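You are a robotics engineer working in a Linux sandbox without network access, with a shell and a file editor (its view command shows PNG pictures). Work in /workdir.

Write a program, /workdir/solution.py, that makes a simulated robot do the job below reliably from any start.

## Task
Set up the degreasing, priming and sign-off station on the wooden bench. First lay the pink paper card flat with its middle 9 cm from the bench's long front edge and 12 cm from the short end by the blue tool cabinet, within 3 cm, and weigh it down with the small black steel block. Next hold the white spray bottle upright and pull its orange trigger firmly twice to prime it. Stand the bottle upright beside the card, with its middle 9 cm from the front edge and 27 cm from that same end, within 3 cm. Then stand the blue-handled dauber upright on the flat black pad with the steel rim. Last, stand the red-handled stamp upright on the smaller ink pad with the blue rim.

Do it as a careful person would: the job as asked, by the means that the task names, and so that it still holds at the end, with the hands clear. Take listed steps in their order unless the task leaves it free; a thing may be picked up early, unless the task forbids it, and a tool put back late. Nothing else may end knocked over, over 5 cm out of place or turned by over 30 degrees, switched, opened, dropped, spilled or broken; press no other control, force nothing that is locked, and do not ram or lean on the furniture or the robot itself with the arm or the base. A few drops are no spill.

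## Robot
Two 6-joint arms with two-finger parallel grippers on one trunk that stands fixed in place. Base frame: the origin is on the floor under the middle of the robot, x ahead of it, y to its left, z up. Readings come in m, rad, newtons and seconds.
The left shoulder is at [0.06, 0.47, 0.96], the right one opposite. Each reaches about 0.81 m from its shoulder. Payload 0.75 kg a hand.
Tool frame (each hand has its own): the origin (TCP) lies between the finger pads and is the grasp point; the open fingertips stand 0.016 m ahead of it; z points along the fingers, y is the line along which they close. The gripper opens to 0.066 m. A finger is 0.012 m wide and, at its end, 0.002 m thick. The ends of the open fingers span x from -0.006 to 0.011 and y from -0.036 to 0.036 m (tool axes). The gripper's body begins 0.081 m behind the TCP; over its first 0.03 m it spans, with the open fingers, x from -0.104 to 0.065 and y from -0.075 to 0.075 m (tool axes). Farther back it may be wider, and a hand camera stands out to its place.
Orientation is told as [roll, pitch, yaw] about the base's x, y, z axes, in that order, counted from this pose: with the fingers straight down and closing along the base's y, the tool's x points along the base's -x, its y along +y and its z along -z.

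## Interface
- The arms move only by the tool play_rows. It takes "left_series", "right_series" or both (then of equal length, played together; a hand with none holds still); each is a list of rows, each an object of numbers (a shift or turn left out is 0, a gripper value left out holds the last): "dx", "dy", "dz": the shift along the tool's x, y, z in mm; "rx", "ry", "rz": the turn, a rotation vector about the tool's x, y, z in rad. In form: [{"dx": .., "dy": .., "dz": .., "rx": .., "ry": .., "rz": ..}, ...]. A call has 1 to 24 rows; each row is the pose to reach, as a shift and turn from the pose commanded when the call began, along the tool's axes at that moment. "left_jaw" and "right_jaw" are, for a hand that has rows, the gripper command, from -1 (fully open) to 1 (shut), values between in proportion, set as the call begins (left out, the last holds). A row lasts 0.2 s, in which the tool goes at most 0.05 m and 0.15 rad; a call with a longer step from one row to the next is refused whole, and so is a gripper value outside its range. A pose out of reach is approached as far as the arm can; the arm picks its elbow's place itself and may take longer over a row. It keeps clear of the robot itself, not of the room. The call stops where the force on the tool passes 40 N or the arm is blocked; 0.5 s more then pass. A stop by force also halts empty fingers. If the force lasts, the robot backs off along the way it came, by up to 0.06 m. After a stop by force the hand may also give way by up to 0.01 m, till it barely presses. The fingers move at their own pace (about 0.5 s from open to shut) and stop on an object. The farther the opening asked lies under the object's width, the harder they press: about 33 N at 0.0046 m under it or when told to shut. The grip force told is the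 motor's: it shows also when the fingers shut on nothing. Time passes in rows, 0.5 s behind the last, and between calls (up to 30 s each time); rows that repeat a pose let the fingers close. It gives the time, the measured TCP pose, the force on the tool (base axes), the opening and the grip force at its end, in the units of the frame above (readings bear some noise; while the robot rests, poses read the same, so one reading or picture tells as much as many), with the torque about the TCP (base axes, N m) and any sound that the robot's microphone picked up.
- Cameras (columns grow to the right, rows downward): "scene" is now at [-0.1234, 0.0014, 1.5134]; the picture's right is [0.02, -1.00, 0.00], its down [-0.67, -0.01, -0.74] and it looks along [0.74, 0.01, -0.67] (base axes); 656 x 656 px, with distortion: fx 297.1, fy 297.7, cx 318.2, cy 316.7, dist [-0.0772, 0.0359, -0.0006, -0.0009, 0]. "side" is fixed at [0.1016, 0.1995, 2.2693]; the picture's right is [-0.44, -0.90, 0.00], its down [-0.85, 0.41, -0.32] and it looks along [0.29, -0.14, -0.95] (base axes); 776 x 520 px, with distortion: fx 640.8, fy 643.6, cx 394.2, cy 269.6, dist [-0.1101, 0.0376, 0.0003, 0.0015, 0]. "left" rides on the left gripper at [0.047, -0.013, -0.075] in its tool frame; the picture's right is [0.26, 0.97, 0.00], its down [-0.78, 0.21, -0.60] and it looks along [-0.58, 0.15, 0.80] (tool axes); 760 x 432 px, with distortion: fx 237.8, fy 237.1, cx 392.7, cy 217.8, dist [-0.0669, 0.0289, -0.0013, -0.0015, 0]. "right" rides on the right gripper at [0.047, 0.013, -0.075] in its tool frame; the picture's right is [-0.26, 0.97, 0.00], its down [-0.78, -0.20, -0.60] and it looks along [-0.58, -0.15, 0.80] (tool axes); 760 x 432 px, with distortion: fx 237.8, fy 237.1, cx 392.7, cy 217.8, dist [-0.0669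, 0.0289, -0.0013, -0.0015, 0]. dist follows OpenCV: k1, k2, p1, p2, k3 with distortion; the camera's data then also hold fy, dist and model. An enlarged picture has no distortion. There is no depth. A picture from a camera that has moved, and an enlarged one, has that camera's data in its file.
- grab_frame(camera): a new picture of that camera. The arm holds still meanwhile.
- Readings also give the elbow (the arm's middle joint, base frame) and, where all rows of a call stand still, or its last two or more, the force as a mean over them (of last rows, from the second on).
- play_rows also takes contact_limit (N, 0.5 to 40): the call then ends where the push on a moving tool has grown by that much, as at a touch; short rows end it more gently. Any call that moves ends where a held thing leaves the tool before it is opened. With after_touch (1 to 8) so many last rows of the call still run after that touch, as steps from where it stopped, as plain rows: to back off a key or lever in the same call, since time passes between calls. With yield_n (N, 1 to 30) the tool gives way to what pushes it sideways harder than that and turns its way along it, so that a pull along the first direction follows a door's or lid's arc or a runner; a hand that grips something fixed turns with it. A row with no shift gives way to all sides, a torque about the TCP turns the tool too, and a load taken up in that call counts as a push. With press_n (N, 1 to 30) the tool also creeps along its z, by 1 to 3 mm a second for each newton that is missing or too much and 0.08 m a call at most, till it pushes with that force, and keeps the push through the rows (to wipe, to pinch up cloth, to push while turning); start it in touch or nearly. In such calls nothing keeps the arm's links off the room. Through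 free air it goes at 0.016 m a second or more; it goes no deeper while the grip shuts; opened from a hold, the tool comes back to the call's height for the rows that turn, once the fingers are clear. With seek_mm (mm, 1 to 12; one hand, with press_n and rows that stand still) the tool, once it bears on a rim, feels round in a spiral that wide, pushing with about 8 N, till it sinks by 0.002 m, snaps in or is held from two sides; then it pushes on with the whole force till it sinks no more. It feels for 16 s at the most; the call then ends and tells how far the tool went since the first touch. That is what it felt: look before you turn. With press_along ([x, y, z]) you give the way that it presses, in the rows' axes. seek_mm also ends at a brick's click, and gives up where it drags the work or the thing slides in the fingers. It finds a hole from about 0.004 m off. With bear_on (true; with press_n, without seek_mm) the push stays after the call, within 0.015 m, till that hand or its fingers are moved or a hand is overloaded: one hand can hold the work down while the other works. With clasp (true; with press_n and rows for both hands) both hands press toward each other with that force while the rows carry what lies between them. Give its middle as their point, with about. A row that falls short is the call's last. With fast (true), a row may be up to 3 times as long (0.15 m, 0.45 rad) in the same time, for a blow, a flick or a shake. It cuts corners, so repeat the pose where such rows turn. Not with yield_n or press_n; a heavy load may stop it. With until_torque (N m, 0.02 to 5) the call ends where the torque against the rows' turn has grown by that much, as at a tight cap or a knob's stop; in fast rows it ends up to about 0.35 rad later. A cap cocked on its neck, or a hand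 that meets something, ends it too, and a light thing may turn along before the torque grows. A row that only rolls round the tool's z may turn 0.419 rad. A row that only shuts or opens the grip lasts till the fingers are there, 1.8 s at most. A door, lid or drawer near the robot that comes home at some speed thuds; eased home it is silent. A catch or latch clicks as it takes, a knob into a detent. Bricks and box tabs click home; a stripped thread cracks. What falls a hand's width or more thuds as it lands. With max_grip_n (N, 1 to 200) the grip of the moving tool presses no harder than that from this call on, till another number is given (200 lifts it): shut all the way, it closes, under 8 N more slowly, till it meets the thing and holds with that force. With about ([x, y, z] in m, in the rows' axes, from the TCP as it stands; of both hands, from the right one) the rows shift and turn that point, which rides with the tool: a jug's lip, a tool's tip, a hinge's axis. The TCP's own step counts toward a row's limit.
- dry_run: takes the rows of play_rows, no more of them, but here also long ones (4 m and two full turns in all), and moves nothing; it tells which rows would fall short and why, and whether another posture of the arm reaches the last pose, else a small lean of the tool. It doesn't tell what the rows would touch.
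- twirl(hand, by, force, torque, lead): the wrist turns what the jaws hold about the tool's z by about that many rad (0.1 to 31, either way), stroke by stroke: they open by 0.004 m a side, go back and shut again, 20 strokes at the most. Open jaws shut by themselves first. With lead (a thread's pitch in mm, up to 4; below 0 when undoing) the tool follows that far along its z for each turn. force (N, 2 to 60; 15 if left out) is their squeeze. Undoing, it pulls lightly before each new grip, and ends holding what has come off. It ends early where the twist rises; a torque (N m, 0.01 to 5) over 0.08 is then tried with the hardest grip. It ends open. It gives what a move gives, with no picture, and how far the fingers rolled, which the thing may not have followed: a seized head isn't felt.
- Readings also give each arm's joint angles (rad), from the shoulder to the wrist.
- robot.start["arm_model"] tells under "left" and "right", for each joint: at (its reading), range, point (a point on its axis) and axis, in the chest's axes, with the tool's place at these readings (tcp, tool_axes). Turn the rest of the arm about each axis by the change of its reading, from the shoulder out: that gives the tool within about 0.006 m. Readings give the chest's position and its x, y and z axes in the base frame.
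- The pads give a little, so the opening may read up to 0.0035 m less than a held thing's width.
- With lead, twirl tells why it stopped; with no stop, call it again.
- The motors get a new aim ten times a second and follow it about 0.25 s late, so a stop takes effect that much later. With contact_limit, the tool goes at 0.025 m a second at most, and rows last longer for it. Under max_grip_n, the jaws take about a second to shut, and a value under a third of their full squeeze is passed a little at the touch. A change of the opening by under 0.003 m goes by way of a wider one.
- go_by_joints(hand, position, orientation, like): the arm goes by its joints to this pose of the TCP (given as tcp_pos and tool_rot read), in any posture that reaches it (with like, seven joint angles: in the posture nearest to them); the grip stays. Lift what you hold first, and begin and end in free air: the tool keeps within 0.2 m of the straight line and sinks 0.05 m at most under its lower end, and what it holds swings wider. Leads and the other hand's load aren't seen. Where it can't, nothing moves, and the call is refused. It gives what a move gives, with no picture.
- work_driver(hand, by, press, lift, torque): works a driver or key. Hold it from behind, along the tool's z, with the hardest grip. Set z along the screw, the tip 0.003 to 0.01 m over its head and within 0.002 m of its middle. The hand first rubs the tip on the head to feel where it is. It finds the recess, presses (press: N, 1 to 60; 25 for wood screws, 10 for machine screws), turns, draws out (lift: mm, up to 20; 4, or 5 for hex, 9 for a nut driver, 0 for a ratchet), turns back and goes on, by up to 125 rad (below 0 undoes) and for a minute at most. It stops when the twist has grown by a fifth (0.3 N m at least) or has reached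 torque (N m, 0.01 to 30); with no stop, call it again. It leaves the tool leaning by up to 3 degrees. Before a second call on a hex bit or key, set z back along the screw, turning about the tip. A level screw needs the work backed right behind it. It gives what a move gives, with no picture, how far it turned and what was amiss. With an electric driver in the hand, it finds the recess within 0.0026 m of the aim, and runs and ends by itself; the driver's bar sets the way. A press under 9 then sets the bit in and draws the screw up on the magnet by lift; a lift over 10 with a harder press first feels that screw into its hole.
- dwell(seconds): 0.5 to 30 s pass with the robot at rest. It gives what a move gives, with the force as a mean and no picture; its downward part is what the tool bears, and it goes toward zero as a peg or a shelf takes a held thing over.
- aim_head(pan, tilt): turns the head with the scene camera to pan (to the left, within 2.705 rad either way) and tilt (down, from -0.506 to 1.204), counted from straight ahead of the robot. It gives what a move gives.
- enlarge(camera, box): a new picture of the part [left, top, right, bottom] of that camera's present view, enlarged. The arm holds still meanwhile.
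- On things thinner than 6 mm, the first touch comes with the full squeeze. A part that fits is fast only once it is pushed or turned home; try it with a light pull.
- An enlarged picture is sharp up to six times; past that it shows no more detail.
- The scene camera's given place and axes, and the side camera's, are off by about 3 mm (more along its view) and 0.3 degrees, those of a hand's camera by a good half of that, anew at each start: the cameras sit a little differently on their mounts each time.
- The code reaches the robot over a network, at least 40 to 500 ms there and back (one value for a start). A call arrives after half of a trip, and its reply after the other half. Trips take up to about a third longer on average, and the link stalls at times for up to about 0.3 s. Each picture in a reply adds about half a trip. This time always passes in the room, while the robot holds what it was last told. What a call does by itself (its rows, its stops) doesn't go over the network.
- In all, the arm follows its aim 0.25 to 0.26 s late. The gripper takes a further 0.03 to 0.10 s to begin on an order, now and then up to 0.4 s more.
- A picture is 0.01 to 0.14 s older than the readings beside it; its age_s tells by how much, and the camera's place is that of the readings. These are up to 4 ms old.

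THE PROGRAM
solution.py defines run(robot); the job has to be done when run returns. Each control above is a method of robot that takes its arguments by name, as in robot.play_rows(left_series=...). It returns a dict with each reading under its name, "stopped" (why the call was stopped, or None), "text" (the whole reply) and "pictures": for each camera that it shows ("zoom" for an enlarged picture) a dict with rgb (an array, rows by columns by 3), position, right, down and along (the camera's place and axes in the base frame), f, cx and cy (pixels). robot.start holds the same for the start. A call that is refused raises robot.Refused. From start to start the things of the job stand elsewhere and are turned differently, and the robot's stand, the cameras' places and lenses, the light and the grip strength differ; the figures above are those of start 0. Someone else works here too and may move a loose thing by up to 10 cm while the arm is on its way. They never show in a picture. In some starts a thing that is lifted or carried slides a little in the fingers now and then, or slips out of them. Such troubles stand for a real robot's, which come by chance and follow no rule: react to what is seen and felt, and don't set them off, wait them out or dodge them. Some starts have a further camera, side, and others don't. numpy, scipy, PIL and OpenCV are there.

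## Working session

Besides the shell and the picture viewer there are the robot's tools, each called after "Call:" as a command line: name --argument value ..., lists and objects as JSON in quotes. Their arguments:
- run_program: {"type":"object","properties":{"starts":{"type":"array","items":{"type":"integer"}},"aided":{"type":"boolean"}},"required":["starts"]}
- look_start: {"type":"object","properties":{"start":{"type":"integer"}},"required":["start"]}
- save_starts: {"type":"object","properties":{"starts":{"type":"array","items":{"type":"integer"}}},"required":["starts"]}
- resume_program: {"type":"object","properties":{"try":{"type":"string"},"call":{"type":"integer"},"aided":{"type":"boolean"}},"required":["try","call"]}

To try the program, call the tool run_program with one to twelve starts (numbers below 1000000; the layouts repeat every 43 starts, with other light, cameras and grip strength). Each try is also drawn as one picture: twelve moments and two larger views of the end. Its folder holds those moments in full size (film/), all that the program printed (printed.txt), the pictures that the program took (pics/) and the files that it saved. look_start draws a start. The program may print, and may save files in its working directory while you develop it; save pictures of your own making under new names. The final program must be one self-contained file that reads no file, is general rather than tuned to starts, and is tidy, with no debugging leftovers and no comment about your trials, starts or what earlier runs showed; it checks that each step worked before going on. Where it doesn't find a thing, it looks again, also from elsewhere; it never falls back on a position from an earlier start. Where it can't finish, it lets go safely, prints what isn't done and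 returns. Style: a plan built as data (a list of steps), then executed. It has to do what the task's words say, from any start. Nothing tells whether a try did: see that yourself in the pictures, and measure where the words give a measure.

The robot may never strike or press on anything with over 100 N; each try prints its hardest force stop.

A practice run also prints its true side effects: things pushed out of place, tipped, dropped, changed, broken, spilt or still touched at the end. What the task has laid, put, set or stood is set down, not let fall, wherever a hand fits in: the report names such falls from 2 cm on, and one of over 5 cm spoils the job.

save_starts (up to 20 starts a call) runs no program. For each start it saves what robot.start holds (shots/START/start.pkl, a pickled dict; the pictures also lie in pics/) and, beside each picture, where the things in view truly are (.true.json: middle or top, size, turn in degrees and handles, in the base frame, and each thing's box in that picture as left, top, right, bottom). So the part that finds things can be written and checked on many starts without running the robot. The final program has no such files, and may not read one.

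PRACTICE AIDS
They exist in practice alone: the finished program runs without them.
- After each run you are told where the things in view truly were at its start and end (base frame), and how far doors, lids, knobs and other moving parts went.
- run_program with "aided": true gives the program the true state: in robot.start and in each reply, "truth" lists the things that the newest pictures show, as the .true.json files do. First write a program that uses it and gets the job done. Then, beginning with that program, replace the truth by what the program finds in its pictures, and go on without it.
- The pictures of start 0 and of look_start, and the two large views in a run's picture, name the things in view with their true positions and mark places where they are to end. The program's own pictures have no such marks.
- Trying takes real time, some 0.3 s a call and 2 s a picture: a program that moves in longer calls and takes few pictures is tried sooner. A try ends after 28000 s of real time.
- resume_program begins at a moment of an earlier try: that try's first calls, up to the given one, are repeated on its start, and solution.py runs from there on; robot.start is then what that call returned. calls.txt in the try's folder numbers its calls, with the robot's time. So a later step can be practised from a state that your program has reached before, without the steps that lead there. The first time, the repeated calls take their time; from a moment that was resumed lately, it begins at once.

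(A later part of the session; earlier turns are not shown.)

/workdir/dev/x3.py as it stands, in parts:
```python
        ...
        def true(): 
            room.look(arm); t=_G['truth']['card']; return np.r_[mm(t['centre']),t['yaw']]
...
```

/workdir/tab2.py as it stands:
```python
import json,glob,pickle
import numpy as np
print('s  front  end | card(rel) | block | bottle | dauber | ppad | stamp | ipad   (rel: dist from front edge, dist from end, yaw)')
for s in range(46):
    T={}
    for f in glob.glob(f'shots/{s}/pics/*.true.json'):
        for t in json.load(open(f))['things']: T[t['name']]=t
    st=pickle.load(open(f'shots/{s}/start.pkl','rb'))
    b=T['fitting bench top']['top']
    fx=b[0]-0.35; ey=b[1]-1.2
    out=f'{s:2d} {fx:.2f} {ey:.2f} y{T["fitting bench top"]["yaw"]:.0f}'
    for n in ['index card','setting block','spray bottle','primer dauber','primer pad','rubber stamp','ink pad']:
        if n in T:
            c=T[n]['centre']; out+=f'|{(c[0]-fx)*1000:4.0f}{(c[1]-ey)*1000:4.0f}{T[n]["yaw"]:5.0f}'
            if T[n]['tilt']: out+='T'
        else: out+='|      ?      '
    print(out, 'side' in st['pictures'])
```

```bash
cd /workdir; cat dev/p5_room.py dev/p6_handle.py
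```

```text
# ---------------------------------------------------------------- the room

GOOD_FIT = 0.42
FREE_MARGIN = 0.025


class Room:
    """What is known of the bench and of the things on it, and where that leaves the arms free to go."""

    def __init__(self, robot):
        self.link = Link(robot)
        self.arms = {side: Arm(self.link, side) for side in ("left", "right")}
        self.things = make_things()
        self.head = View(robot.start["pictures"]["scene"])
        self.bench, self.grain = None, None
        self.fixed = [("trunk", Block.spanning(Pose(np.zeros(3)), *TRUNK))]
        self.random = np.random.default_rng(1)

    def other(self, arm):
        return self.arms["left" if arm.side == "right" else "right"]

    def loose(self, *but):
        """The things whose places are known and that are in no hand."""
        held = [arm.held for arm in self.arms.values()]
        return [thing for thing in self.things.values()
                if thing.pose is not None and all(thing is not other for other in (*but, *held))]

    # Looking.

    def zoom(self, points):
        """An enlarged picture of these points from the head, with the arms marked as hiding what is behind them."""
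        pixels = self.head.project(points)
        half = np.clip(np.ptp(pixels, axis=0).max() / 2, 54, 320)
        middle = np.clip((pixels.min(0) + pixels.max(0)) / 2, half, np.array(self.head.rgb.shape[1::-1]) - half)
        view = self.link.picture("scene", [int(edge) for edge in (*(middle - half), *(middle + half))])
        for arm in self.arms.values():
            self.hide(view, arm)
        if self.bench:
            view.balance_on(self.bench)
        return view

    @staticmethod
    def hide(view, arm):
        middles, radii = arm.spheres(arm.joints, finger_spheres(arm.gap))
        depths = (middles[0] - view.pose.p) @ view.pose.R[:, 2]
        for pixel, radius, depth in zip(view.project(middles[0]), radii + 0.012, depths):
            if depth > radius:
                cv2.circle(view.hidden, pixel.astype(int).tolist(), int(view.focal[0] * radius / depth), 1, -1)

    def zoom_on_bench(self, start=0.0, end=0.88):
        return self.zoom(self.bench.apply(corners((-0.02, 0.3), (start - 0.01, end), (0.0,))))

    def zoom_on(self, thing):
        return self.zoom(thing.pose.apply(thing.points * 1.2))

    def find_bench(self):
        for pan, tilt in (None, None), (0.0, 0.75), (-0.2, 0.85), (0.2, 0.65):
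            if pan is not None:
                self.link.call("aim_head", pan=pan, tilt=tilt)
                self.head = self.link.picture("scene")
            try:
                return find_bench(self.zoom(corners(*WORK_SPACE)))
            except Trouble:
                continue
        raise Trouble("the bench was not found")

    def survey(self):
        """Draws both arms back, then finds the bench, maps its grain and finds the things."""
        for arm in self.arms.values():
            arm.follow([np.r_[arm.joints[0], arm.REST[1:]], arm.REST])
        self.bench = self.find_bench()
        self.fixed += [(name, Block.spanning(self.bench, *ranges)) for name, ranges in FURNISHINGS.items()]
        self.grain = GrainMap(self.bench)
        overview = self.zoom_on_bench()
        close_views = [self.zoom_on_bench(start, start + 0.3) for start in (0.0, 0.29, 0.58)]
        for view in (*close_views, overview):
            self.grain.add(view)
        for thing in self.things.values():
            self.update(thing, self.search(overview, thing))
        for view in close_views:
            self.review(view)

    def support(self, thing, place):
        """The height of whatever the thing would stand on at this place."""
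        tops = [other.height for other in self.loose(thing)
                if other.flat and not thing.flat and other.blocks()[0].distance(np.r_[place[:2], other.pose.p[2]]) < 1e-3]
        return self.bench.p[2] + max(tops, default=0.0)

    def search(self, view, thing, near=None):
        """The best sighting of the thing anywhere in the picture, or near a place; None if there is none."""
        others = self.loose(thing)
        sightings = []
        for place in spot(view, thing, self.bench, others, 0.0, near):
            guess = upright([*place[:2], self.support(thing, place)], 0.0)
            sighting = fit_thing(view, thing, guess, self.bench, others, any_turn=True)
            x, y, _ = self.bench.inverse().apply(sighting.pose.p)
            if 0 < x < OVEN_FRONT - 0.015 and y > 0 and sighting.in_view > 0.3:
                sightings.append(sighting)
        best = max(sightings, key=lambda sighting: sighting.fit * np.sqrt(sighting.in_view), default=None)
        return best if best and best.fit > 0.7 * GOOD_FIT else None

    def update(self, thing, sighting):
        if sighting:
            thing.pose = sighting.pose
            thing.first_pose = thing.first_pose or thing.pose
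        return bool(sighting)

    def recheck(self, view, thing):
        """Puts the thing's place right from the picture. Tells whether the picture showed the thing."""
        sighting = fit_thing(view, thing, thing.pose, self.bench, self.loose(thing))
        if sighting.in_view < 0.35:
            return False
        if sighting.fit < GOOD_FIT:
            elsewhere = self.search(view, thing, near=thing.pose.p)
            sighting = elsewhere if elsewhere and elsewhere.fit > max(GOOD_FIT, sighting.fit + 0.15) else None
        return self.update(thing, sighting)

    def review(self, view):
        """Rechecks the things that the picture frames, and gives the names of those that it showed."""
        framed = [thing for thing in self.loose()
                  if view.sample(thing.pose.apply(thing.points)[None])[1].mean() > 0.7]
        return [thing.name for thing in framed if self.recheck(view, thing)]

    def look(self, arm):
        """A picture from this hand, which also tells where the hand truly is; None if it does not."""
        clutter = [hull for thing in self.loose() for hull in thing.hulls()]
        clutter += [hull for hand in self.arms.values() if hand.held for hull in hand.held.hulls(hand.held_pose)]
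        return arm.look(self.grain, clutter)

    # Keeping clear.

    def clearance(self, arm, joints, gap, near=(), load=np.empty((0, 3)), moved=None):
        """How far the arm keeps from everything at each set of joints.

        `load` are points of a held thing in the tool's frame. It and the fingers may come close to what `near` names.
        `moved` is a thing that will have left its present place.
        """
        middles, radii = arm.spheres(joints, np.vstack([finger_spheres(gap), np.c_[load, np.zeros(len(load))]]))
        body = len(radii) - 2 * len(FINGER_SPHERES) - len(load)
        radii[:body] += 0.005
        clear = np.full(len(middles), np.inf)
        blocks = self.fixed + [(thing.name, block) for thing in self.loose(moved) for block in thing.blocks()]
        for name, block in blocks:
            part = slice(body if name in near else None)
            clear = np.minimum(clear, (block.distance(middles[:, part]) - radii[part]).min(1))
        other = self.other(arm)
        if other.held:
            for block in other.held.blocks(other.held_pose):
                part = slice(body if other.held.name in near else None)
                clear = np.minimum(clear, (block.distance(middles[:, part]) - radii[part]).min(1))
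        if np.abs(other.joints - other.REST).max() > 0.2:
            theirs, their_radii = other.spheres(other.joints, finger_spheres(other.gap))
            apart = length(middles[:, :, None] - theirs[0]) - radii[:, None] - their_radii
            clear = np.minimum(clear, apart.min((1, 2)))
        return clear

    def route(self, arm, goal):
        """A free way for the empty hand to these joints, found by growing a tree from each end."""
        start, weights = arm.joints, np.array([0.5, 0.5, 0.4, 0.15, 0.2, 0.08])
        ends = np.array([start, goal])
        end_clearances = np.minimum(self.clearance(arm, ends, arm.gap) - 0.003, FREE_MARGIN)

        def is_free(a, b):
            path = np.linspace(a, b, int(length((b - a) * weights) / 0.012) + 2)
            from_ends = length((path[:, None] - ends) * weights)
            needed = np.minimum((end_clearances + 0.15 * from_ends).min(1), FREE_MARGIN)
            return (self.clearance(arm, path, arm.gap) > needed).all()

        def branch(tree, index):
            return [] if index is None else branch(tree, tree[index][1]) + [tree[index][0]]

        def nearest(tree, joints):
            return int(np.argmin([length((node - joints) * weights) for node, _ in tree]))

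        trees, path = ([(start, None)], [(goal, None)]), [start, goal] if is_free(start, goal) else None
        for count in range(0 if path else 600):
            tree, far_tree = trees[count % 2], trees[1 - count % 2]
            aim = np.clip(ends[self.random.integers(2)] + self.random.normal(size=6) * [0.4, 0.5, 0.4, 0.7, 0.5, 0.7],
                          arm.LOW + 0.1, arm.HIGH - 0.1)
            index = nearest(tree, aim)
            stride = aim - tree[index][0]
            node = tree[index][0] + stride * min(1.0, self.random.uniform(0.04, 0.25) / length(stride * weights))
            if is_free(tree[index][0], node):
                tree.append((node, index))
                far_index = nearest(far_tree, node)
                if is_free(node, far_tree[far_index][0]):
                    path = branch(tree, len(tree) - 1) + branch(far_tree, far_index)[::-1]
                    path = path[::-1] if count % 2 else path
                    break
        if path is None:
            raise Trouble(f"no free way was found for the {arm.side} arm")
        path = np.vstack([np.linspace(a, b, 8) for a, b in zip(path, path[1:])])
        for _ in range(40 if len(path) > 8 else 0):
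            i, j = np.sort(self.random.choice(len(path), 2, replace=False))
            if is_free(path[i], path[j]):
                path[i:j + 1] = np.linspace(path[i], path[j], j - i + 1)
        return path[1:]

    def travel(self, arm, goal):
        if np.abs(arm.joints - goal).max() > 0.06:
            arm.follow(self.route(arm, goal))

    def park(self, arm):
        self.travel(arm, arm.REST)


# ---------------------------------------------------------------- picking up and setting down

STAND_OFF = Pose(np.array([0.0, 0.0, -0.06]))
UNDERFOOT = ("bench", "card")


@dataclass
class Hold:
    """How a thing is gripped: where on its axis, how far ahead of the TCP that is, and from which directions."""
    height: float
    depth: float
    width: float
    tilts: tuple
    headings: tuple
    lifts: tuple = (0.02, 0.045, 0.1)

    def grips(self):
        """Poses of the tool in the thing's frame."""
        turns = [tool_turn(np.radians(heading), np.radians(tilt), camera_on_top)
                 for heading in self.headings for tilt in self.tilts for camera_on_top in (False, True)]
        return [Pose(UP * self.height - axes @ [FINGERTIP[0], 0, self.depth], axes) for axes in turns]

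    @property
    def opening(self):
        return min(self.width + 0.032, OPEN)


ALL_ROUND = tuple(range(0, 360, 15))
HOLDS = {
    "block": Hold(0.015, 0.006, 0.03, (0, 15, 30, 45), (0, 180)),
    "stamp": Hold(0.066, 0.002, 0.026, (15, 30, 45, 60, 75), ALL_ROUND),
    "dauber": Hold(0.062, 0.002, 0.022, (15, 30, 45, 60), ALL_ROUND),
    "bottle": Hold(0.194, 0.004, 0.027, (80, 90), (-30, -20, -10, 0, 10, 20, 30), lifts=(0.015, 0.035)),
}


@dataclass
class Move:
    """Which arm takes a thing in which grip, and the pose in which it is to be left."""
    arm: Arm
    grip: Pose
    goal: Pose


def comfort(room, arm, tools, gap, near=(), moved=None):
    """How well the arm can work at each of these tool poses, about 1 at best; minus infinity where it cannot."""
    at, before = arm.joints_for(tools), arm.joints_for([tool * STAND_OFF for tool in tools])
    leeway = np.minimum(arm.leeway(at), arm.leeway(before))
    able = (leeway > 0.03) & (np.abs(at - before).max(1) < 1.0)
    clear = np.zeros(len(tools))
    if able.any():
        clear[able] = np.minimum(room.clearance(arm, at[able], gap, (*near, *UNDERFOOT), moved=moved),
                                 room.clearance(arm, before[able], gap, near, moved=moved))
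    looking_down = -np.array([tool.R[2] for tool in tools]) @ arm.mount.R[:, 2]
    score = 0.5 * ramp(clear, 0, 0.03) + 0.25 * ramp(leeway, 0, 0.3) + 0.25 * ramp(looking_down, 0.2, 0.85)
    return np.where(able & (clear > 0.003) & (looking_down > 0.2), score, -np.inf)


def carry_way(room, arm, thing, grip, start, goal, lifts):
    """Joints that carry the thing from just above `start` to just above `goal`, as low as is free; or None."""
    load, gap = grip.inverse().apply(thing.skin), HOLDS[thing.name].width
    for lift in lifts:
        level = max(start.p[2], goal.p[2]) + lift
        first, last = (pose.shifted(UP * (level - pose.p[2])) for pose in (start, goal))
        ends = arm.joints_for([first * grip, last * grip])
        needed = min(0.012, room.clearance(arm, ends, gap, UNDERFOOT, load, thing).min() - 0.002)
        if needed < 0.001:
            continue
        half_way = first.nudged(first.twist_to(last) / 2)
        aside = unit(np.cross(UP, last.p - first.p + [1e-6, 0, 0]))
        for detour in (0, 0.03, -0.03, 0.06, -0.06, 0.1, -0.1):
            via = half_way.shifted(aside * detour)
            path = arm.trace([pose * grip for pose in between(first, via, 0.008) + between(via, last, 0.008)], 0.0)
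            if path is not None and room.clearance(arm, path, gap, UNDERFOOT, load, thing).min() > needed:
                return path
    return None


def choose_move(room, thing, goals, arms, grips=None):
    """The best way to take the thing to one of the goals, which are (pose, liking) pairs."""
    hold = HOLDS[thing.name]
    grips = grips or hold.grips()
    likings = np.array([liking - 0.06 * length(thing.pose.twist_to(goal)[3:]) for goal, liking in goals])
    choices = []
    for arm in arms:
        taking = (np.ones(len(grips)) if arm.held else
                  comfort(room, arm, [thing.pose * grip for grip in grips], hold.opening, [thing.name]))
        for index in np.argsort(-taking)[:60]:
            if np.isfinite(taking[index]):
                leaving = comfort(room, arm, [goal * grips[index] for goal, _ in goals], hold.opening, moved=thing)
                scores = np.minimum(leaving, taking[index]) + (leaving + taking[index]) / 2 + likings
                choices += [(scores[best], Move(arm, grips[index], goals[best][0]))
                            for best in np.argsort(-scores)[:4] if np.isfinite(scores[best])]
    choices.sort(key=lambda choice: -choice[0])
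    for lifts in hold.lifts[:1], hold.lifts[1:]:
        for _, move in choices[:25]:
            if carry_way(room, move.arm, thing, move.grip, thing.pose, move.goal, lifts) is not None:
                return move
    raise Trouble(f"no way was found to move the {thing.name}")


def look_at(room, arm, thing):
    """Looks from the hand, and tells whether the picture showed the thing, whose place it puts right."""
    view = room.look(arm)
    return view is not None and room.recheck(view, thing)


def reach_for(room, arm, thing, grip, gap):
    """Brings the open hand to its grip. Tells False, with the hand still clear, if the thing has been moved."""
    room.park(room.other(arm))
    planned = thing.pose
    if abs(arm.gap - gap) > 0.004:
        arm.set_gap(gap)
    far = arm.joints_for([thing.pose * grip * Pose(STAND_OFF.p * share) for share in (2.0, 1.5, 1.0)])
    usable = (arm.leeway(far) > 0) & (np.abs(far - far[-1]).max(1) < 1.0)
    room.travel(arm, far[np.argmax(np.minimum(room.clearance(arm, far, gap), 0.04) * usable)])
    for share in 0.9, 0.4, 0.0:
        if not look_at(room, arm, thing):
            raise Trouble(f"the {arm.side} hand does not see the {thing.name}")
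        change = planned.twist_to(thing.pose)
        if length(change[:3]) > 0.015 or length(change[3:]) > 0.35:
            return False
        arm.move(thing.pose * grip * Pose(STAND_OFF.p * share), within=0.002 + 0.006 * share)
    return True


def pick_up(room, thing, choose):
    """Grips the thing as `choose()` says, and gives that Move."""
    hold = HOLDS[thing.name]
    for _ in range(4):
        move = choose()
        if reach_for(room, move.arm, thing, move.grip, hold.opening):
            break
    else:
        raise Trouble(f"the {thing.name} does not stay in its place")
    arm = move.arm
    arm.set_gap(0.0)
    if abs(arm.gap - hold.width) > 0.008:
        raise Trouble(f"the grip on the {thing.name} failed")
    in_hand = arm.pose.inverse() * thing.pose
    arm.held, arm.grip = thing, in_hand.shifted([0, -in_hand.apply(UP * hold.height)[1], 0]).inverse()
    return move


def check_hold(arm):
    thing = arm.held
    if arm.gap < HOLDS[thing.name].width - 0.012:
        thing.pose = upright([*arm.held_pose.p[:2], thing.pose.p[2]], thing.pose.yaw)
        arm.held = None
        raise Trouble(f"the {thing.name} slipped out of the hand")


def carry(room, arm, goal):
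    """Carries the held thing to just above the goal."""
    thing = arm.held
    path = carry_way(room, arm, thing, arm.grip, thing.pose, goal, HOLDS[thing.name].lifts)
    if path is None:
        raise Trouble(f"no free way was found for the {thing.name}")
    arm.move(arm.pose_at(path[0]))
    check_hold(arm)
    arm.follow(path, speed=0.12)
    check_hold(arm)
    thing.pose = goal


def let_go(room, arm):
    thing = arm.held
    now = arm.held_pose
    thing.pose = upright([*now.p[:2], room.support(thing, now.p)], now.yaw)
    arm.held = None
    arm.set_gap(HOLDS[thing.name].opening)
    arm.move(arm.pose * STAND_OFF)


def set_down(room, arm, goal):
    """Lowers the held thing from just above the goal until it stands, and lets go."""
    arm.move(goal.shifted(UP * 0.007) * arm.grip, within=0.003)
    check_hold(arm)
    arm.move(goal.shifted(UP * -0.003) * arm.grip, speed=0.02)
    let_go(room, arm)
```

```bash
cd /workdir; cat dev/dbg.py dev/x1.py dev/x3.py dev/x4.py dev/lib.py dev/build.sh dev/tr.sh dev/looks.py; python3 tab2.py
```

```text
import pickle, traceback, time as _time, functools
np.set_printoptions(suppress=True, linewidth=200, precision=3, legacy="1.25")
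_NM={'index card':'card','setting block':'block','spray bottle':'bottle','primer dauber':'dauber','rubber stamp':'stamp','ink pad':'ink pad','primer pad':'primer pad'}
_G={'n':0,'truth':{},'room':None,'pic':0}
_F=open('trace.txt','w')
def note(*a): print(f"[{_G['n']}]",*a,file=_F,flush=True)
def mm(v): return (np.array(v)*1000).round(1)
_call=Link.call
def _dcall(self,control,**k):
    _G['n']+=1
    r=_call(self,control,**k)
    for t in r.get('truth') or []:
        if t['name'] in _NM: _G['truth'][_NM[t['name']]]=t
    if control in('play_rows','dwell'):
        h='left' if 'left_series' in k else 'right'
        extra={a:b for a,b in r.items() if not a.startswith(('left','right','chest','head')) and a not in('text','time','pictures','truth','stopped')}
        o={a:(np.round(b,2) if not isinstance(b,bool) else b) for a,b in k.items() if 'series' not in a}
        note(control[:4],h[0],len(k.get(h+'_series',[])),o or '','t',r['time'],'F',r[h+'_force'],'gap',r[h+'_finger_gap'],r[h+'_grasp_force'],r['stopped'] or '',extra or '')
    return r
Link.call=_dcall
_play=Arm.play
def _dplay(self,path,*a,**k):
    r=_play(self,path,*a,**k); e=self.pose_at(np.array(path)[-1]).twist_to(self.pose)
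    note('   at',mm(self.pose.p-[0,0,.9]),'miss',mm(e[:3]),np.degrees(e[3:]).round(1),'dq',mm(self.joints-np.array(path)[-1]).round(0),'lead',mm(self.command-self.joints+self.error[:6]).round(0))
    return r
Arm.play=_dplay
_look=Arm.look
def _dlook(self,*a):
    p=self.pose; t=_time.process_time(); v=_look(self,*a); e=p.twist_to(self.pose); _G['pic']+=1
    note('look',self.side,'FAILED' if v is None else '', 'fix',mm(e[:3]),np.degrees(e[3:]).round(1),'err',mm(self.error).round(0),round(_time.process_time()-t,1))
    if v is not None and _G['room']:
        rm=_G['room']
        pickle.dump(dict(view=v.__dict__|{'pose':(v.pose.p,v.pose.R)},side=self.side,tool=(self.pose.p,self.pose.R),gap=self.gap,held=self.held and self.held.name,grip=self.grip and (self.grip.p,self.grip.R),bench=(rm.bench.p,rm.bench.R),things={n:(t.pose.p,t.pose.R) for n,t in rm.things.items() if t.pose},truth=dict(_G['truth'])),open(f"look{_G['n']:03d}.pkl",'wb'))
    return v
Arm.look=_dlook
_fit=fit_thing
def fit_thing(view,thing,guess,*a,**k):
    s=_fit(view,thing,guess,*a,**k)
    if not k.get('any_turn'):
        t=_G['truth'].get(thing.name)
        note('  fit',thing.name,round(s.fit,2),round(s.in_view,2),'moved',mm(s.pose.p-guess.p)[:2],round(np.degrees(guess.twist_to(s.pose)[5])),*(('true',mm(s.pose.p-t['centre'])[:2]) if t else ()))
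    return s
_init=Room.__init__
def _dinit(self,robot):
    _init(self,robot); _G['room']=self
    for t in robot.start.get('truth') or []:
        if t['name'] in _NM: _G['truth'][_NM[t['name']]]=t
Room.__init__=_dinit
_choose=choose_move
def choose_move(room,thing,*a,**k):
    t=_time.process_time(); m=_choose(room,thing,*a,**k); z=(thing.pose*m.grip).R
    note('choose',thing.name,m.arm.side,'head',round(np.degrees(np.arctan2(z[1,2],z[0,2]))),'tilt',round(np.degrees(np.arccos(-z[2,2]))),'top',z[2,0]>0,'turn',round(np.degrees(thing.pose.twist_to(m.goal)[5])),'goal',mm(room.bench.inverse().apply(m.goal.p)),round(_time.process_time()-t,1))
    return m
_tinit=Trouble.__init__
def _dt(self,*a): _tinit(self,*a); note('TROUBLE',*a)
Trouble.__init__=_dt

def turns(place, step=15): return [(upright(place,np.radians(a)),0.0) for a in range(0,360,step)]
def run(robot):
    room=Room(robot); T=room.things
    try:
        room.survey()
        note({n:(t.pose and mm(room.bench.inverse().apply(t.pose.p))[:2]) for n,t in T.items()})
        card=T['card']; arm=room.arms['right']
        hold=Hold(0.012,0.016,0.05,(0,15,30,45),ALL_ROUND,(0.0,)); HOLDS['card']=hold
        goal=upright(room.bench.apply([.09,.12,0]),card.pose.yaw)
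        while True:
            m=choose_move(room,card,[(goal,0)],[arm])
            if reach_for(room,arm,card,m.grip,0.05): break
        down=(arm.pose.R.T@-UP).tolist()
        arm.move((card.pose*m.grip).shifted(-UP*0.011),speed=0.02)
        room.link.call('play_rows',right_series=[{}]*6,press_n=7,press_along=down); note(mm(arm.pose.apply(FINGERTIP)))
        look_at(room,arm,card)
        d=goal.p-card.pose.p
        arm.move(arm.pose.shifted(d),press_n=7,press_along=down)
        card.pose=goal
        look_at(room,arm,card)
        arm.move(arm.pose.shifted(UP*0.04))
        look_at(room,arm,card)
        for n,on,side in (('block','card','right'),('bottle',0,0),('dauber','primer pad','left'),('stamp','ink pad','right')):
            if n=='bottle':
                th=T[n]; arm=room.arms['left']; R=room.arms['right']
                m=pick_up(room,th,lambda:choose_move(room,th,turns(room.bench.apply([.09,.27,0])),[arm]))
                arm.move(arm.pose.shifted(UP*0.015),within=0.003); room.look(arm)
                b=arm.pose*arm.grip.inverse()
                push=Pose(np.array([.0455,0,.212]),tool_turn(np.pi,np.radians(85),True))*Pose(-FINGERTIP)
                R.set_gap(0.004)
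                room.travel(R,R.joints_for([b*push*Pose(np.array([0,0,-.04]))])[0])
                v=room.look(R); s=fit_thing(v,th,b,room.bench,room.loose())
                R.move(b*push*Pose(np.array([0,0,-.008])),within=0.002)
                v=room.look(R); s=fit_thing(v,th,b,room.bench,room.loose())
                for d in (0,5,10,15,20,25,30,-8):
                    R.move(b*push*Pose(np.array([0,0,d/1000])),speed=0.03); note('   left',mm(b.inverse().apply((arm.pose*arm.grip.inverse()).apply(UP*.2))),arm.force)
                    if d in(15,30): room.look(R)
                R.play(R.line_to(b*push*Pose(np.array([0,0,.03]))),speed=0.08); room.look(R)
                R.move(b*push*Pose(np.array([0,0,-.04]))); room.park(R)
                carry(room,arm,m.goal); room.look(arm); set_down(room,arm,m.goal); look_at(room,arm,th)
                continue
            th=T[n]; arm=room.arms[side]
            m=pick_up(room,th,lambda:choose_move(room,th,turns(T[on].pose.apply(UP*T[on].height)),[arm]))
            carry(room,arm,m.goal); look_at(room,arm,T[on])
            set_down(room,arm,upright(T[on].pose.apply(UP*T[on].height),m.goal.yaw)); look_at(room,arm,th)
        room.park(arm)
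    except Exception:
        note(traceback.format_exc()); print(traceback.format_exc()[-300:])

def run(robot):
    room=Room(robot); T=room.things
    try:
        room.survey()
        card=T['card']; arm=room.arms['right']
        def true(): 
            room.look(arm); t=_G['truth']['card']; return np.r_[mm(t['centre']),t['yaw']]
        for name,head,tilt,top,gap,press,off,d in (
            ('vert 20 p2',0,0,False,0.02,2,0,-.09),
            ('t30 head90 50 p3 push',90,30,False,0.05,3,0,.08),
            ('t30 head90 50 p3 pull',90,30,False,0.05,3,0,-.08),
            ('t15 top 20 p3',-10,15,True,0.02,3,0,.08),
            ('t45 top 20 p3',-6,45,True,0.02,3,0,-.08),
            ('t30 below 20 p8',10,30,False,0.02,8,0,.08),
            ('t30 below 0 p3',10,30,False,0.0,3,0,-.08),
            ('turn vert 40 p3',90,0,False,0.04,3,0,.0001),
            ):
          try:
            R=tool_turn(np.radians(head),np.radians(tilt),top)
            tip=lambda h: Pose(card.pose.p+[0,off,h],R)*Pose(-FINGERTIP)
            arm.set_gap(gap)
            room.travel(arm,arm.joints_for([tip(0.05)])[0]); look_at(room,arm,card)
            arm.move(tip(0.02),within=0.003); look_at(room,arm,card)
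            arm.move(tip(0.008),within=0.002); look_at(room,arm,card)
            down=(arm.pose.R.T@-UP).tolist()
            arm.move(tip(-0.003 if not press else 0.0),speed=0.02)
            o=dict(press_n=press,press_along=down) if press else {}
            if press: room.link.call('play_rows',right_series=[{}]*4,**o)
            a=true(); p0=arm.pose.apply(FINGERTIP); f0=arm.force
            
            if d==.0001: arm.move(Pose(arm.pose.p,turn(-UP*0.8)@arm.pose.R),speed=0.05,**o)
            else: arm.move(arm.pose.shifted([0,d,0]),speed=0.05,**o)
            p1=arm.pose.apply(FINGERTIP); f1=arm.force; b=true()
            arm.move(arm.pose.shifted(UP*0.04),within=0.01); look_at(room,arm,card)
            note('RESULT',name,'tip z',mm(p0)[2],mm(p1)[2],'moved',mm(p1-p0)[:2],'card',b-a,'F',f0,f1)
          except Trouble as e: note('RESULT',name,e)
    except Exception:
        note(traceback.format_exc()); print(traceback.format_exc()[-300:])

def turns(place, step=15): return [(upright(place,np.radians(a)),0.0) for a in range(0,360,step)]
def run(robot):
    room=Room(robot); T=room.things
    try:
        room.survey()
        th=T['bottle']; arm=room.arms['left']; R=room.arms['right']
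        m=pick_up(room,th,lambda:choose_move(room,th,turns(room.bench.apply([.09,.29,0])),[arm]))
        sag0=arm.sag; note('rates',arm.rates(arm.joints)[2],arm.joints); P=arm.pose
        arm.move(P.shifted(UP*0.015),sag=sag0+6*arm.GIVE*arm.rates(arm.joints)[2])
        for d in ((0,0,.03),(0,0,.045),(0,0,.03),(0,0,.015),(.012,-.016,.015),(0,0,.015)): arm.play(arm.line_to(P.shifted(d)),0.04)
        room.look(arm)
        b=arm.pose*arm.grip.inverse()
        push=Pose(np.array([.0455,0,.212]),tool_turn(np.pi,np.radians(85),True))*Pose(-FINGERTIP)
        R.set_gap(0.004)
        room.travel(R,R.joints_for([b*push*Pose(np.array([0,0,-.04]))])[0])
        v=room.look(R); s=fit_thing(v,th,b,room.bench,room.loose())
        R.move(b*push*Pose(np.array([0,0,-.008])),within=0.002)
        v=room.look(R); s=fit_thing(v,th,b,room.bench,room.loose())
        for d in (0,5,10,15,20,25,-8):
            R.move(b*push*Pose(np.array([0,0,d/1000])),speed=0.03); note('   left',mm(b.inverse().apply((arm.pose*arm.grip.inverse()).apply(UP*.2))),arm.force)
            if d in(10,25): room.look(R)
        R.play(R.line_to(b*push*Pose(np.array([0,0,.025]))),speed=0.08); room.look(R)
        R.move(b*push*Pose(np.array([0,0,-.04]))); room.park(R)
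        room.look(arm); arm.move(upright([*b.p[:2],.898],b.yaw)*arm.grip,speed=0.03,sag=sag0); note(arm.pose.p); let_go(room,arm); look_at(room,arm,th); room.park(arm)
        pad=T['ink pad']; arm=R
        Rt=tool_turn(0.2,np.radians(30),False)
        tip=lambda h: Pose(pad.pose.p+[0,0,h+.014],Rt)*Pose(-FINGERTIP)
        arm.set_gap(0.03)
        room.travel(arm,arm.joints_for([tip(0.05)])[0]); look_at(room,arm,pad)
        arm.move(tip(0.015),within=0.003); look_at(room,arm,pad)
        arm.move(tip(0.002),speed=0.02); o=dict(press_n=3,press_along=(arm.pose.R.T@-UP).tolist())
        room.link.call('play_rows',right_series=[{}]*4,**o)
        arm.move(arm.pose.shifted([.08,0,0]),speed=0.04,**o); pad.pose=pad.pose.shifted([.07,0,0])
        arm.move(arm.pose.shifted(UP*0.04),within=0.01); look_at(room,arm,pad); room.park(arm)
    except Exception:
        note(traceback.format_exc()); print(traceback.format_exc()[-300:])
import glob,pickle,json,sys,time
for _f in sorted(glob.glob('/workdir/dev/p[0-9]_*.py')): exec(compile(open(_f).read(),_f,'exec'))
np.set_printoptions(suppress=True,linewidth=200,legacy="1.25")
def read_pose(r,h): return Pose(np.array(r[h+'_tcp_pos']),Rotation.from_euler('xyz',r[h+'_tool_rot']).as_matrix()@FINGERS_DOWN)

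def load_pic(path):
    j=json.load(open(path+'.json')); j['rgb']=cv2.imread(path+'.png')[...,::-1].copy(); return View(j)
class _R: pass
def fake_room(s):
    r=_R(); r.start=pickle.load(open(f'/workdir/shots/{s%43}/start.pkl','rb')); return Room(r)
def overlay(v,th,pose,bench,size=220,others=()):
    s=Silhouette(v,th,pose,bench,others,slack=0.015)
    im=np.clip(s.colours[...,::-1]*300,0,255).astype(np.uint8).copy(); L=s.labels(pose)
    e=(L!=np.roll(L,1,0))|(L!=np.roll(L,1,1)); im[e]=(0,255,0); im[~s.seen]//=2; im=im[::-1,::-1]
    k=size/max(im.shape); im=cv2.resize(im,None,fx=k,fy=k); o=np.zeros((size,size,3),np.uint8); o[:im.shape[0],:im.shape[1]]=im[:size,:size]
    return o
def load_look(f):
    d=pickle.load(open(f,'rb')); v=View.__new__(View); v.__dict__.update(d['view']); v.pose=Pose(*v.pose); d['view']=v
    d['tool']=Pose(*d['tool']); d['bench']=Pose(*d['bench']); d['grip']=d['grip'] and Pose(*d['grip']); d['things']={n:Pose(*p) for n,p in d['things'].items()}
    return d
#!/bin/bash
# usage: build.sh [extra files appended after the parts]
cd /workdir; cat dev/p[0-9]_*.py "$@" > solution.py; python3 -c "import ast;ast.parse(open('solution.py').read())"
#!/bin/bash
# usage: tr.sh run from to
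cut -c1-190 /workdir/runs/$1*/trace.txt | grep -v "^  *File\|^    \|^ *[~^]" | sed 's/  */ /g; s/\[ /[/g; s/ \]/]/g' | awk -F'[][]' -v a=${2:-8} -v b=${3:-9999} '!($2 ~ /^[0-9]+$/) || ($2>=a && $2<=b)'
# usage: looks.py run cols width n n n ...
exec(open('/workdir/dev/lib.py').read())
run=glob.glob(f'/workdir/runs/{sys.argv[1]}*')[0]; cols,w=int(sys.argv[2]),int(sys.argv[3]); ims=[]; T=make_things()
for n in sys.argv[4:]:
    d=load_look(f'{run}/look{int(n):03d}.pkl'); v=d['view']; im=v.rgb[...,::-1].copy()
    for name,p in d['things'].items():
        if name==d['held']: p=d['tool']*d['grip'].inverse()
        for _,h in T[name].parts:
            P=p.apply(h)
            if ((P-v.pose.p)@v.pose.R[:,2]).min()>0.01: cv2.polylines(im,[cv2.convexHull(v.project(P).astype(np.int32))],True,(0,255,0),1)
    for h in finger_hulls(d['gap']): cv2.polylines(im,[cv2.convexHull(v.project(d['tool'].apply(h)).astype(np.int32))],True,(255,200,0),1)
    cv2.putText(im,n,(5,25),0,0.8,(0,0,255),2); ims.append(cv2.resize(im,(w,w*im.shape[0]//im.shape[1]),interpolation=cv2.INTER_AREA))
while len(ims)%cols: ims.append(ims[0]*0)
cv2.imwrite('/workdir/m.png',np.vstack([np.hstack(ims[i:i+cols]) for i in range(0,len(ims),cols)]))
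s  front  end | card(rel) | block | bottle | dauber | ppad | stamp | ipad   (rel: dist from front edge, dist from end, yaw)
 0 0.38 -0.35 y-90|  85 265  180|  71  23   18|  38 405   90|  41 722   98| 133 481  -98| 201 183  151| 217 103  176 True
 1 0.38 -0.40 y-90|  73 280  180|  88  16   99|  40 426   90|  35 684  -39|  45 564  166| 161  68 -132| 261 102   49 True
 2 0.38 -0.25 y-90|  47 156 -180|  50  30 -180|  66 425   90|  40 648  171|  98 556   89| 286  29  128| 250 270  -25 True
 3 0.38 -0.35 y-90|  53 167 -180|  54  21   13|  35 338   90|  48 780  -35|  33 572  -87|  48  85  -10| 260 118  170 True
 4 0.43 -0.35 y-90|  68 267 -180|  50  30 -180| 119 380   90|  47 649  -64| 130 576  -93| 291  37 -128| 118 113  -78 True
 5 0.43 -0.40 y-90|  77 252  180|  50  30  180|  38 469   90| 151 743   39| 110 610  -69| 283  53   36| 120 115   73 True
 6 0.38 -0.30 y-90|  76 295 -180| 115  22  165| 118 401   90| 113 800 -115|  94 584  161| 234  72  -39|  98 135 -140 True
 7 0.38 -0.35 y-90|  60 211  180|  85  13   -4| 105 352   90| 131 691  -62| 110 515  -59| 238 104  -27| 256 273  -23 True
 8 0.48 -0.45 y-90|  87 270 -180|  50  30 -180|  42 368   90|  64 724   59|  92 602 -117|  85 149  125| 253 216  -83 True
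 9 0.38 -0.45 y-90|  54 232  180|  50  30  180|  47 427   90| 107 819  170|  71 587  -49|  29  97   79| 178  42  -74 True
10 0.38 -0.35 y-90|  54 232  180|  72  22    0|  79 349   90| 168 752   69|  52 535  -53| 100 135   24| 234 111    4 True
11 0.43 -0.35 y-90|  63 172  180|  50  30  180|  72 381   90|  82 683  152|  80 571   30|  89  79   -4| 272 175  -67 True
12 0.38 -0.40 y-90|  51 186 -180|  86  19  107|  60 357   90| 121 654  130| 128 512  -80| 218  46  121| 183 162  174 True
13 0.38 -0.45 y-90| 114 278 -180|  77  17 -118|  80 430   90| 106 811  172|  48 671  102|  68 106   90| 283 258  -54 True
14 0.38 -0.35 y-90|  92 207  180|  70  22  -23|  56 338   90| 109 663   18| 111 507  -23|  60  95   70| 273  84 -167 True
15 0.43 -0.40 y-90|  46 227 -180|  31  14  176|  75 341   90| 105 788 -134|  99 676  117| 149 133   56| 259 235   39 True
16 0.38 -0.35 y-90|  50 249  180|  82  28   -8|  30 412   90| 139 672   23|  65 554    4| 226 102  -94| 200 207   95 True
17 0.33 -0.20 y-90|  64 208 -180|  50  30 -180| 116 370   90|  34 648   77| 118 500 -140| 261  35 -145| 233 240   57 True
18 0.38 -0.45 y-90|  56 123 -180|  20  18  -89| 101 384   90|  88 770  175|  84 504 -168| 165  61   18| 277 138  -48 True
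19 0.38 -0.35 y-90|  54 177  180|  39  20 -167|  90 341   90| 177 764 -158|  82 527 -148| 269  86  169| 279 163   12 True
20 0.38 -0.35 y-90|  47 116  180|  52  20   51|  33 287   90|  81 582  133|  56 476 -109| 280  84  -51| 235 273   -3 True
21 0.38 -0.35 y-90|  90 280 -180|  69  27  168|  50 397   90|  45 695  118| 132 670   90| 221 147  109|  78 105 -172 True
22 0.43 -0.40 y-90|  53 254  180|  91  25   -5|  94 360   90|  88 691  177| 116 521   69|  68 145  -48| 267 104  124 True
23 0.33 -0.35 y-90|  59 166 -180|  90  20  143|  83 343   90|  19 694  124|  73 485   78| 165 128   92| 249 232 -142 True
24 0.43 -0.30 y-90|  56 118 -180|  50  30 -180|  69 324   90|  50 745   56|  98 526  -30| 182 184 -176| 246  57 -105 True
25 0.38 -0.45 y-90|  66 201  180|  99  21 -118|  76 355   90|  33 661  145|  39 474   90| 167 127   84| 258 258    6 True
26 0.38 -0.35 y-90|  58 141 -180|  50  30 -180|  88 386   90|  71 738   25|  79 530   -1|  57  78  171| 268 113   38 True
27 0.38 -0.35 y-90|  80 192  180|  50  30  180|  36 360   90| 149 674   52| 133 467   92|  97 105  106| 234 208  -60 True
28 0.33 -0.35 y-90|  50 247  180|  52  16   91|  63 407   90|  18 649   15|  93 518  180| 117  57 -130| 271 204  103 True
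29 0.43 -0.35 y-90|  61 159  180|  80  21 -107|  96 382   90| 150 731   -3|  41 533 -177| 291  81   16| 213 176  -65 True
30 0.33 -0.35 y-90|  55 204  180|  59  14  173|  40 322   90|  42 673  106|  43 502   99| 264  27 -176| 292 170   85 True
31 0.38 -0.45 y-90|  50 207 -180|  39  21 -149|  24 364   90|  62 763 -180| 112 528  -43| 147  70   61| 236 252   54 True
32 0.38 -0.35 y-90|  62 254  180|  53  24  -17|  68 402   90|  26 721  -20|  58 604    7| 100 141  170| 257 181   -8 True
33 0.33 -0.35 y-90|  58 208 -180|  67  17  149| 100 322   90| 159 739  -93| 119 568  -47| 215  62  106| 210 256 -147 True
34 0.38 -0.35 y-90|  49 101  180|  24  24  -87|  31 316   90|  98 747 -159|  56 485 -123| 212  30  140| 286 154   36 True
35 0.38 -0.35 y-90|  68 233 -180|  50  30 -180|  87 340   90|  60 810  -46| 115 496   32| 116 113   29| 214 168  111 True
36 0.33 -0.35 y-90|  63 179  180| 101  19  -75|  59 438   90| 189 710   88|  59 637  -18| 166 154  -82| 266 122  -62 True
37 0.43 -0.40 y-90|  51 140 -180|  73  18   -6|  87 384   90|  28 694   67| 121 532  144| 197  48  163| 282 205   56 True
38 0.43 -0.35 y-90|  79 262 -180|  50  30 -180|  75 376   90|  57 660  -64|  83 518  114| 136  51  -94| 112 150   17 True
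39 0.38 -0.40 y-90|  64 105  180|  75  15   -6|  54 367   90| 125 593  103|  39 592  -97| 154  86   99| 277 102   15 True
40 0.33 -0.30 y-90|  55 180  180|  76  13 -175|  47 351   90| 111 724   50| 100 532  178| 127  75  171| 277 204 -161 True
41 0.33 -0.35 y-90|  70 220 -180|  50  30 -180| 101 319   90|  56 762  -12|  93 567   17| 188  94  115|  91 129 -168 True
42 0.33 -0.35 y-90|  58 238  180|  50  30  180|  84 419   90|  52 751   59| 127 612  -81| 256  28  -33| 235 156   88 True
43 0.38 -0.35 y-90|  85 265  180|  71  23   18|  38 405   90|  41 722   98| 133 481  -98| 201 183  151| 217 103  176 True
44 0.38 -0.40 y-90|  73 280  180|  88  16   99|  40 426   90|  35 684  -39|  45 564  166| 161  68 -132| 261 102   49 True
45 0.38 -0.25 y-90|  47 156 -180|  50  30 -180|  66 425   90|  40 648  171|  98 556   89| 286  29  128| 250 270  -25 True
```

View /workdir/start0/pics/000_scene.png

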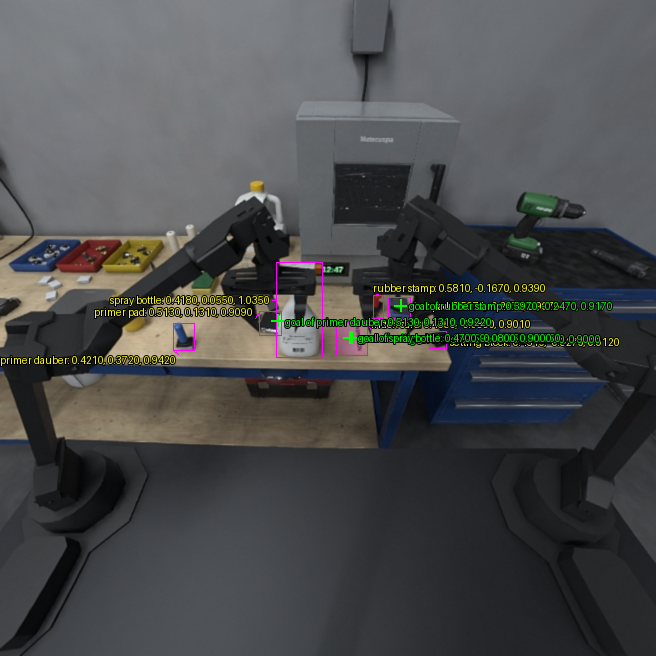

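```bash
cd /workdir; ls runs; bash dev/tr.sh 015 8 60 | cut -c1-170
```

```text
004_start0
005_start0
006_start1
006_start2
006_start3
007_start0
008_start8
009_start1
010_start7
011_start7
012_start7
013_start41
014_start41
015_start41
[8] play l 1 {'left_jaw': -0.79} t 13.1 F [4.2, 2.0, 3.1] gap 0.059 0.0 
[9] play l 20 t 17.8 F [-10.9, 7.2, 0.2] gap 0.059 0.0 
[9] at [420. 90.8 179.4] miss [-6.6 -9.9 -11.6] [1.7 0.9 -2.1] dq [21. 23. -14. -32. -0. 18.] lead [4. 6. -4. 18. -3. 5.]
[10] look left fix [-16.9 -4.5 -12.8] [2.2 -1.2 -4.] err [10. 5. 4. -65. 32. -6. -2. -2. -2.] 0.5
[10] fit bottle 0.87 0.5 moved [0.5 2.3] 6 true [-0.1 10.]
[11] play l 5 t 20.2 F [-9.5, 8.3, -0.2] gap 0.059 0.1 
[11] at [421.6 37.4 189.6] miss [-1.4 0.9 -1.4] [0.1 -0. 0.1] dq [0. -4. 10. 4. -0. -8.] lead [4. 9. -14. 14. -3. 4.]
[12] look left fix [-0.3 -2.8 0.8] [0.4 0.3 -0.1] err [13. 5. 1. -74. 25. 6. -1. -3. -0.] 0.5
[12] fit bottle 0.69 0.58 moved [-0.1 -0.8] -3 true [-0.2 9.2]
[13] play l 3 t 22.2 F [-11.8, 8.9, 0.5] gap 0.059 0.1 
[13] at [428. 5.2 190.2] miss [-0.4 -0.9 -0.8] [0.4 0.4 0.1] dq [2. -1. -1. -7. -7. 11.] lead [1. 10. -13. 10. 13. 2.]
[14] look left fix [-1.6 -0.3 1.3] [-0. -0.5 -0.] err [14. 3. 0. -74. 24. 0. -2. -3. -0.] 0.4
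[14] fit bottle 0.76 0.49 moved [-2.1 0.3] -7 true [-2.3 9.5]
[15] play l 3 t 24.1 F [-12.8, 9.9, -1.2] gap 0.059 0.2 
[15] at [429.5 -18.4 191.1] miss [0.6 -0.9 0.1] [-0.1 -0. -0.1] dq [0. 4. -6. -0. 0. 2.] lead [1. 6. -7. 11. 12. -0.]
[16] play l 1 {'left_jaw': 1.0} t 25.6 F [-11.0, 8.2, 0.4] gap 0.0287 32.5 
[16] rates [-0. -0.589 -0.394 0.155 0.082 0.] [0.644 0.496 1.43 1.804 1.015 1.148]
[17] play l 6 t 27.5 F [16.3, -10.4, -24.8] gap 0.0287 32.8 
[17] at [430. -19.8 193.2] miss [0.1 -0.8 -12.3] [0.6 0.7 -0.] dq [1. 14. 13. 6. 2. -13.] lead [0. -97. -28. 26. 5. 9.]
[18] play l 4 t 29.1 F [-2.3, 1.9, -3.9] gap 0.0287 33.3 stopped in row 4 (left hand): the force on the tool passed its limit at 40 N (the readings are from after the sto
[18] at [431.4 -21.7 199.5] miss [1.5 -2.8 -21.] [1.8 0.8 -0.6] dq [0. 30. 1. -19. 5. -1.] lead [0. 0. 0. 0. -0. 0.]
[19] play l 5 t 30.8 F [5.1, -4.9, -17.8] gap 0.0287 33.3 {'stops so far': '1, the hardest at 40 N'}
[19] at [437.4 -21.6 206.] miss [7.6 -2.7 -29.5] [2.1 2.3 0.4] dq [-4. 44. 6. -7. -4. 5.] lead [1. -58. -14. 2. 0. -1.]
[20] play l 3 t 32.2 F [-7.6, 4.8, -6.3] gap 0.0287 32.8 stopped in row 3 (left hand): the force on the tool passed its limit at 40 N (the readings are from after the sto
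[20] at [431.6 -21.3 198.3] miss [1.7 -2.3 -22.1] [2.1 0.9 -0.5] dq [-0. 30. 3. -22. 2. 2.] lead [0. 0. 0. 0. -0. 0.]
[21] play l 2 t 33.3 F [10.3, -6.3, -4.5] gap 0.0287 32.7 {'stops so far': '2, the hardest at 40 N'}
[21] at [431.4 -19.9 195.9] miss [1.5 -0.9 -9.6] [0.6 0.6 -0.] dq [-0. 15. 2. -0. 0. -3.] lead [0. -29. 6. 5. 4. -2.]
[22] play l 3 t 34.5 F [-16.8, 14.8, -9.0] gap 0.0287 32.8 {'stops so far': '2, the hardest at 40 N'}
[22] at [443.7 -34.5 204.6] miss [1.8 0.5 -0.9] [0.3 0.3 0.1] dq [-2. 3. -4. -6. -2. 10.] lead [6. -3. -6. 1. -3. -2.]
[23] play l 3 t 35.8 F [20.2, -17.1, -9.9] gap 0.0287 33.0 {'stops so far': '2, the hardest at 40 N'}
[23] at [431.7 -21.6 191.1] miss [1.8 -2.6 -14.3] [0.5 0.8 0.4] dq [4. 21. 10. 16. -6. -20.] lead [-4. -52. -0. -5. 12. 8.]
[24] look left FAILED fix [0. 0. 0.] [0. 0. 0.] err [14. 3. 0. -74. 24. 0. -2. -3. -0.] 0.1
[25] play r 1 {'right_jaw': 0.88} t 37.4 F [0.2, 2.4, -3.3] gap 0.0031 0.0 {'stops so far': '2, the hardest at 40 N'}
[26] play r 20 t 42.1 F [-8.6, -5.2, 0.0] gap 0.0031 0.1 {'stops so far': '2, the hardest at 40 N'}
[26] at [412.1 -111.9 208.6] miss [-16.3 14. -5.2] [-1.1 1.7 3.5] dq [37. 8. -8. -31. 17. 39.] lead [10. 12. -7. 9. -14. 7.]
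[27] look right FAILED fix [0. 0. 0.] [0. 0. 0.] err [0. 0. 0. 0. 0. 0. 0. 0. 0.] 0.1
[27] Traceback (most recent call last):
AttributeError: 'NoneType' object has no attribute 'pose'
```

```bash
cd /workdir; python3 - <<'E'
import json
t=json.load(open('shots/0/pics/000_scene.true.json')) if True else None
for x in (t if isinstance(t,list) else t.get('things',t)):
    if any(k in x['name'] for k in ('bottle','ink pad','card')): print(x)
E
ls runs/015*; cat runs/015*/printed.txt | tail -20
```

```text
{'name': 'index card', 'centre': [0.465, -0.085, 0.901], 'size': [0.127, 0.076, 0.002], 'yaw': 180.0, 'tilt': 0, 'foot_top_z': [0.9, 0.902], 'box': [336, 322, 367, 355]}
{'name': 'spray bottle', 'centre': [0.418, 0.055, 1.035], 'size': [0.111, 0.058, 0.27], 'yaw': 90.0, 'tilt': 0, 'foot_top_z': [0.9, 1.17], 'box': [276, 262, 322, 357]}
{'name': 'spray bottle trigger', 'centre': [0.418, 0.019, 1.125], 'handles': [[0.418, 0.012, 1.12]], 'moves': 'turns', 'axis': [1.0, 0.0, 0.0], 'pivot': [0.418, 0.023, 1.148], 'now': -0.0, 'shut_open': [0.0, 20.0]}
{'name': 'ink pad', 'centre': [0.597, -0.247, 0.907], 'size': [0.09, 0.06, 0.014], 'yaw': 176.0, 'tilt': 0, 'foot_top_z': [0.9, 0.914], 'box': [388, 297, 410, 318]}
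calls.txt
film
film.png
look010.pkl
look012.pkl
look014.pkl
pics
printed.txt
solution.py
trace.txt
  File "solution.py", line 548, in fit_thing
    silhouette = Silhouette(view, thing, guess, bench, others)
  File "solution.py", line 451, in __init__
    self.thing, self.eye = thing, view.pose.p
                                  ^^^^^^^^^
AttributeError: 'NoneType' object has no attribute 'pose'
```

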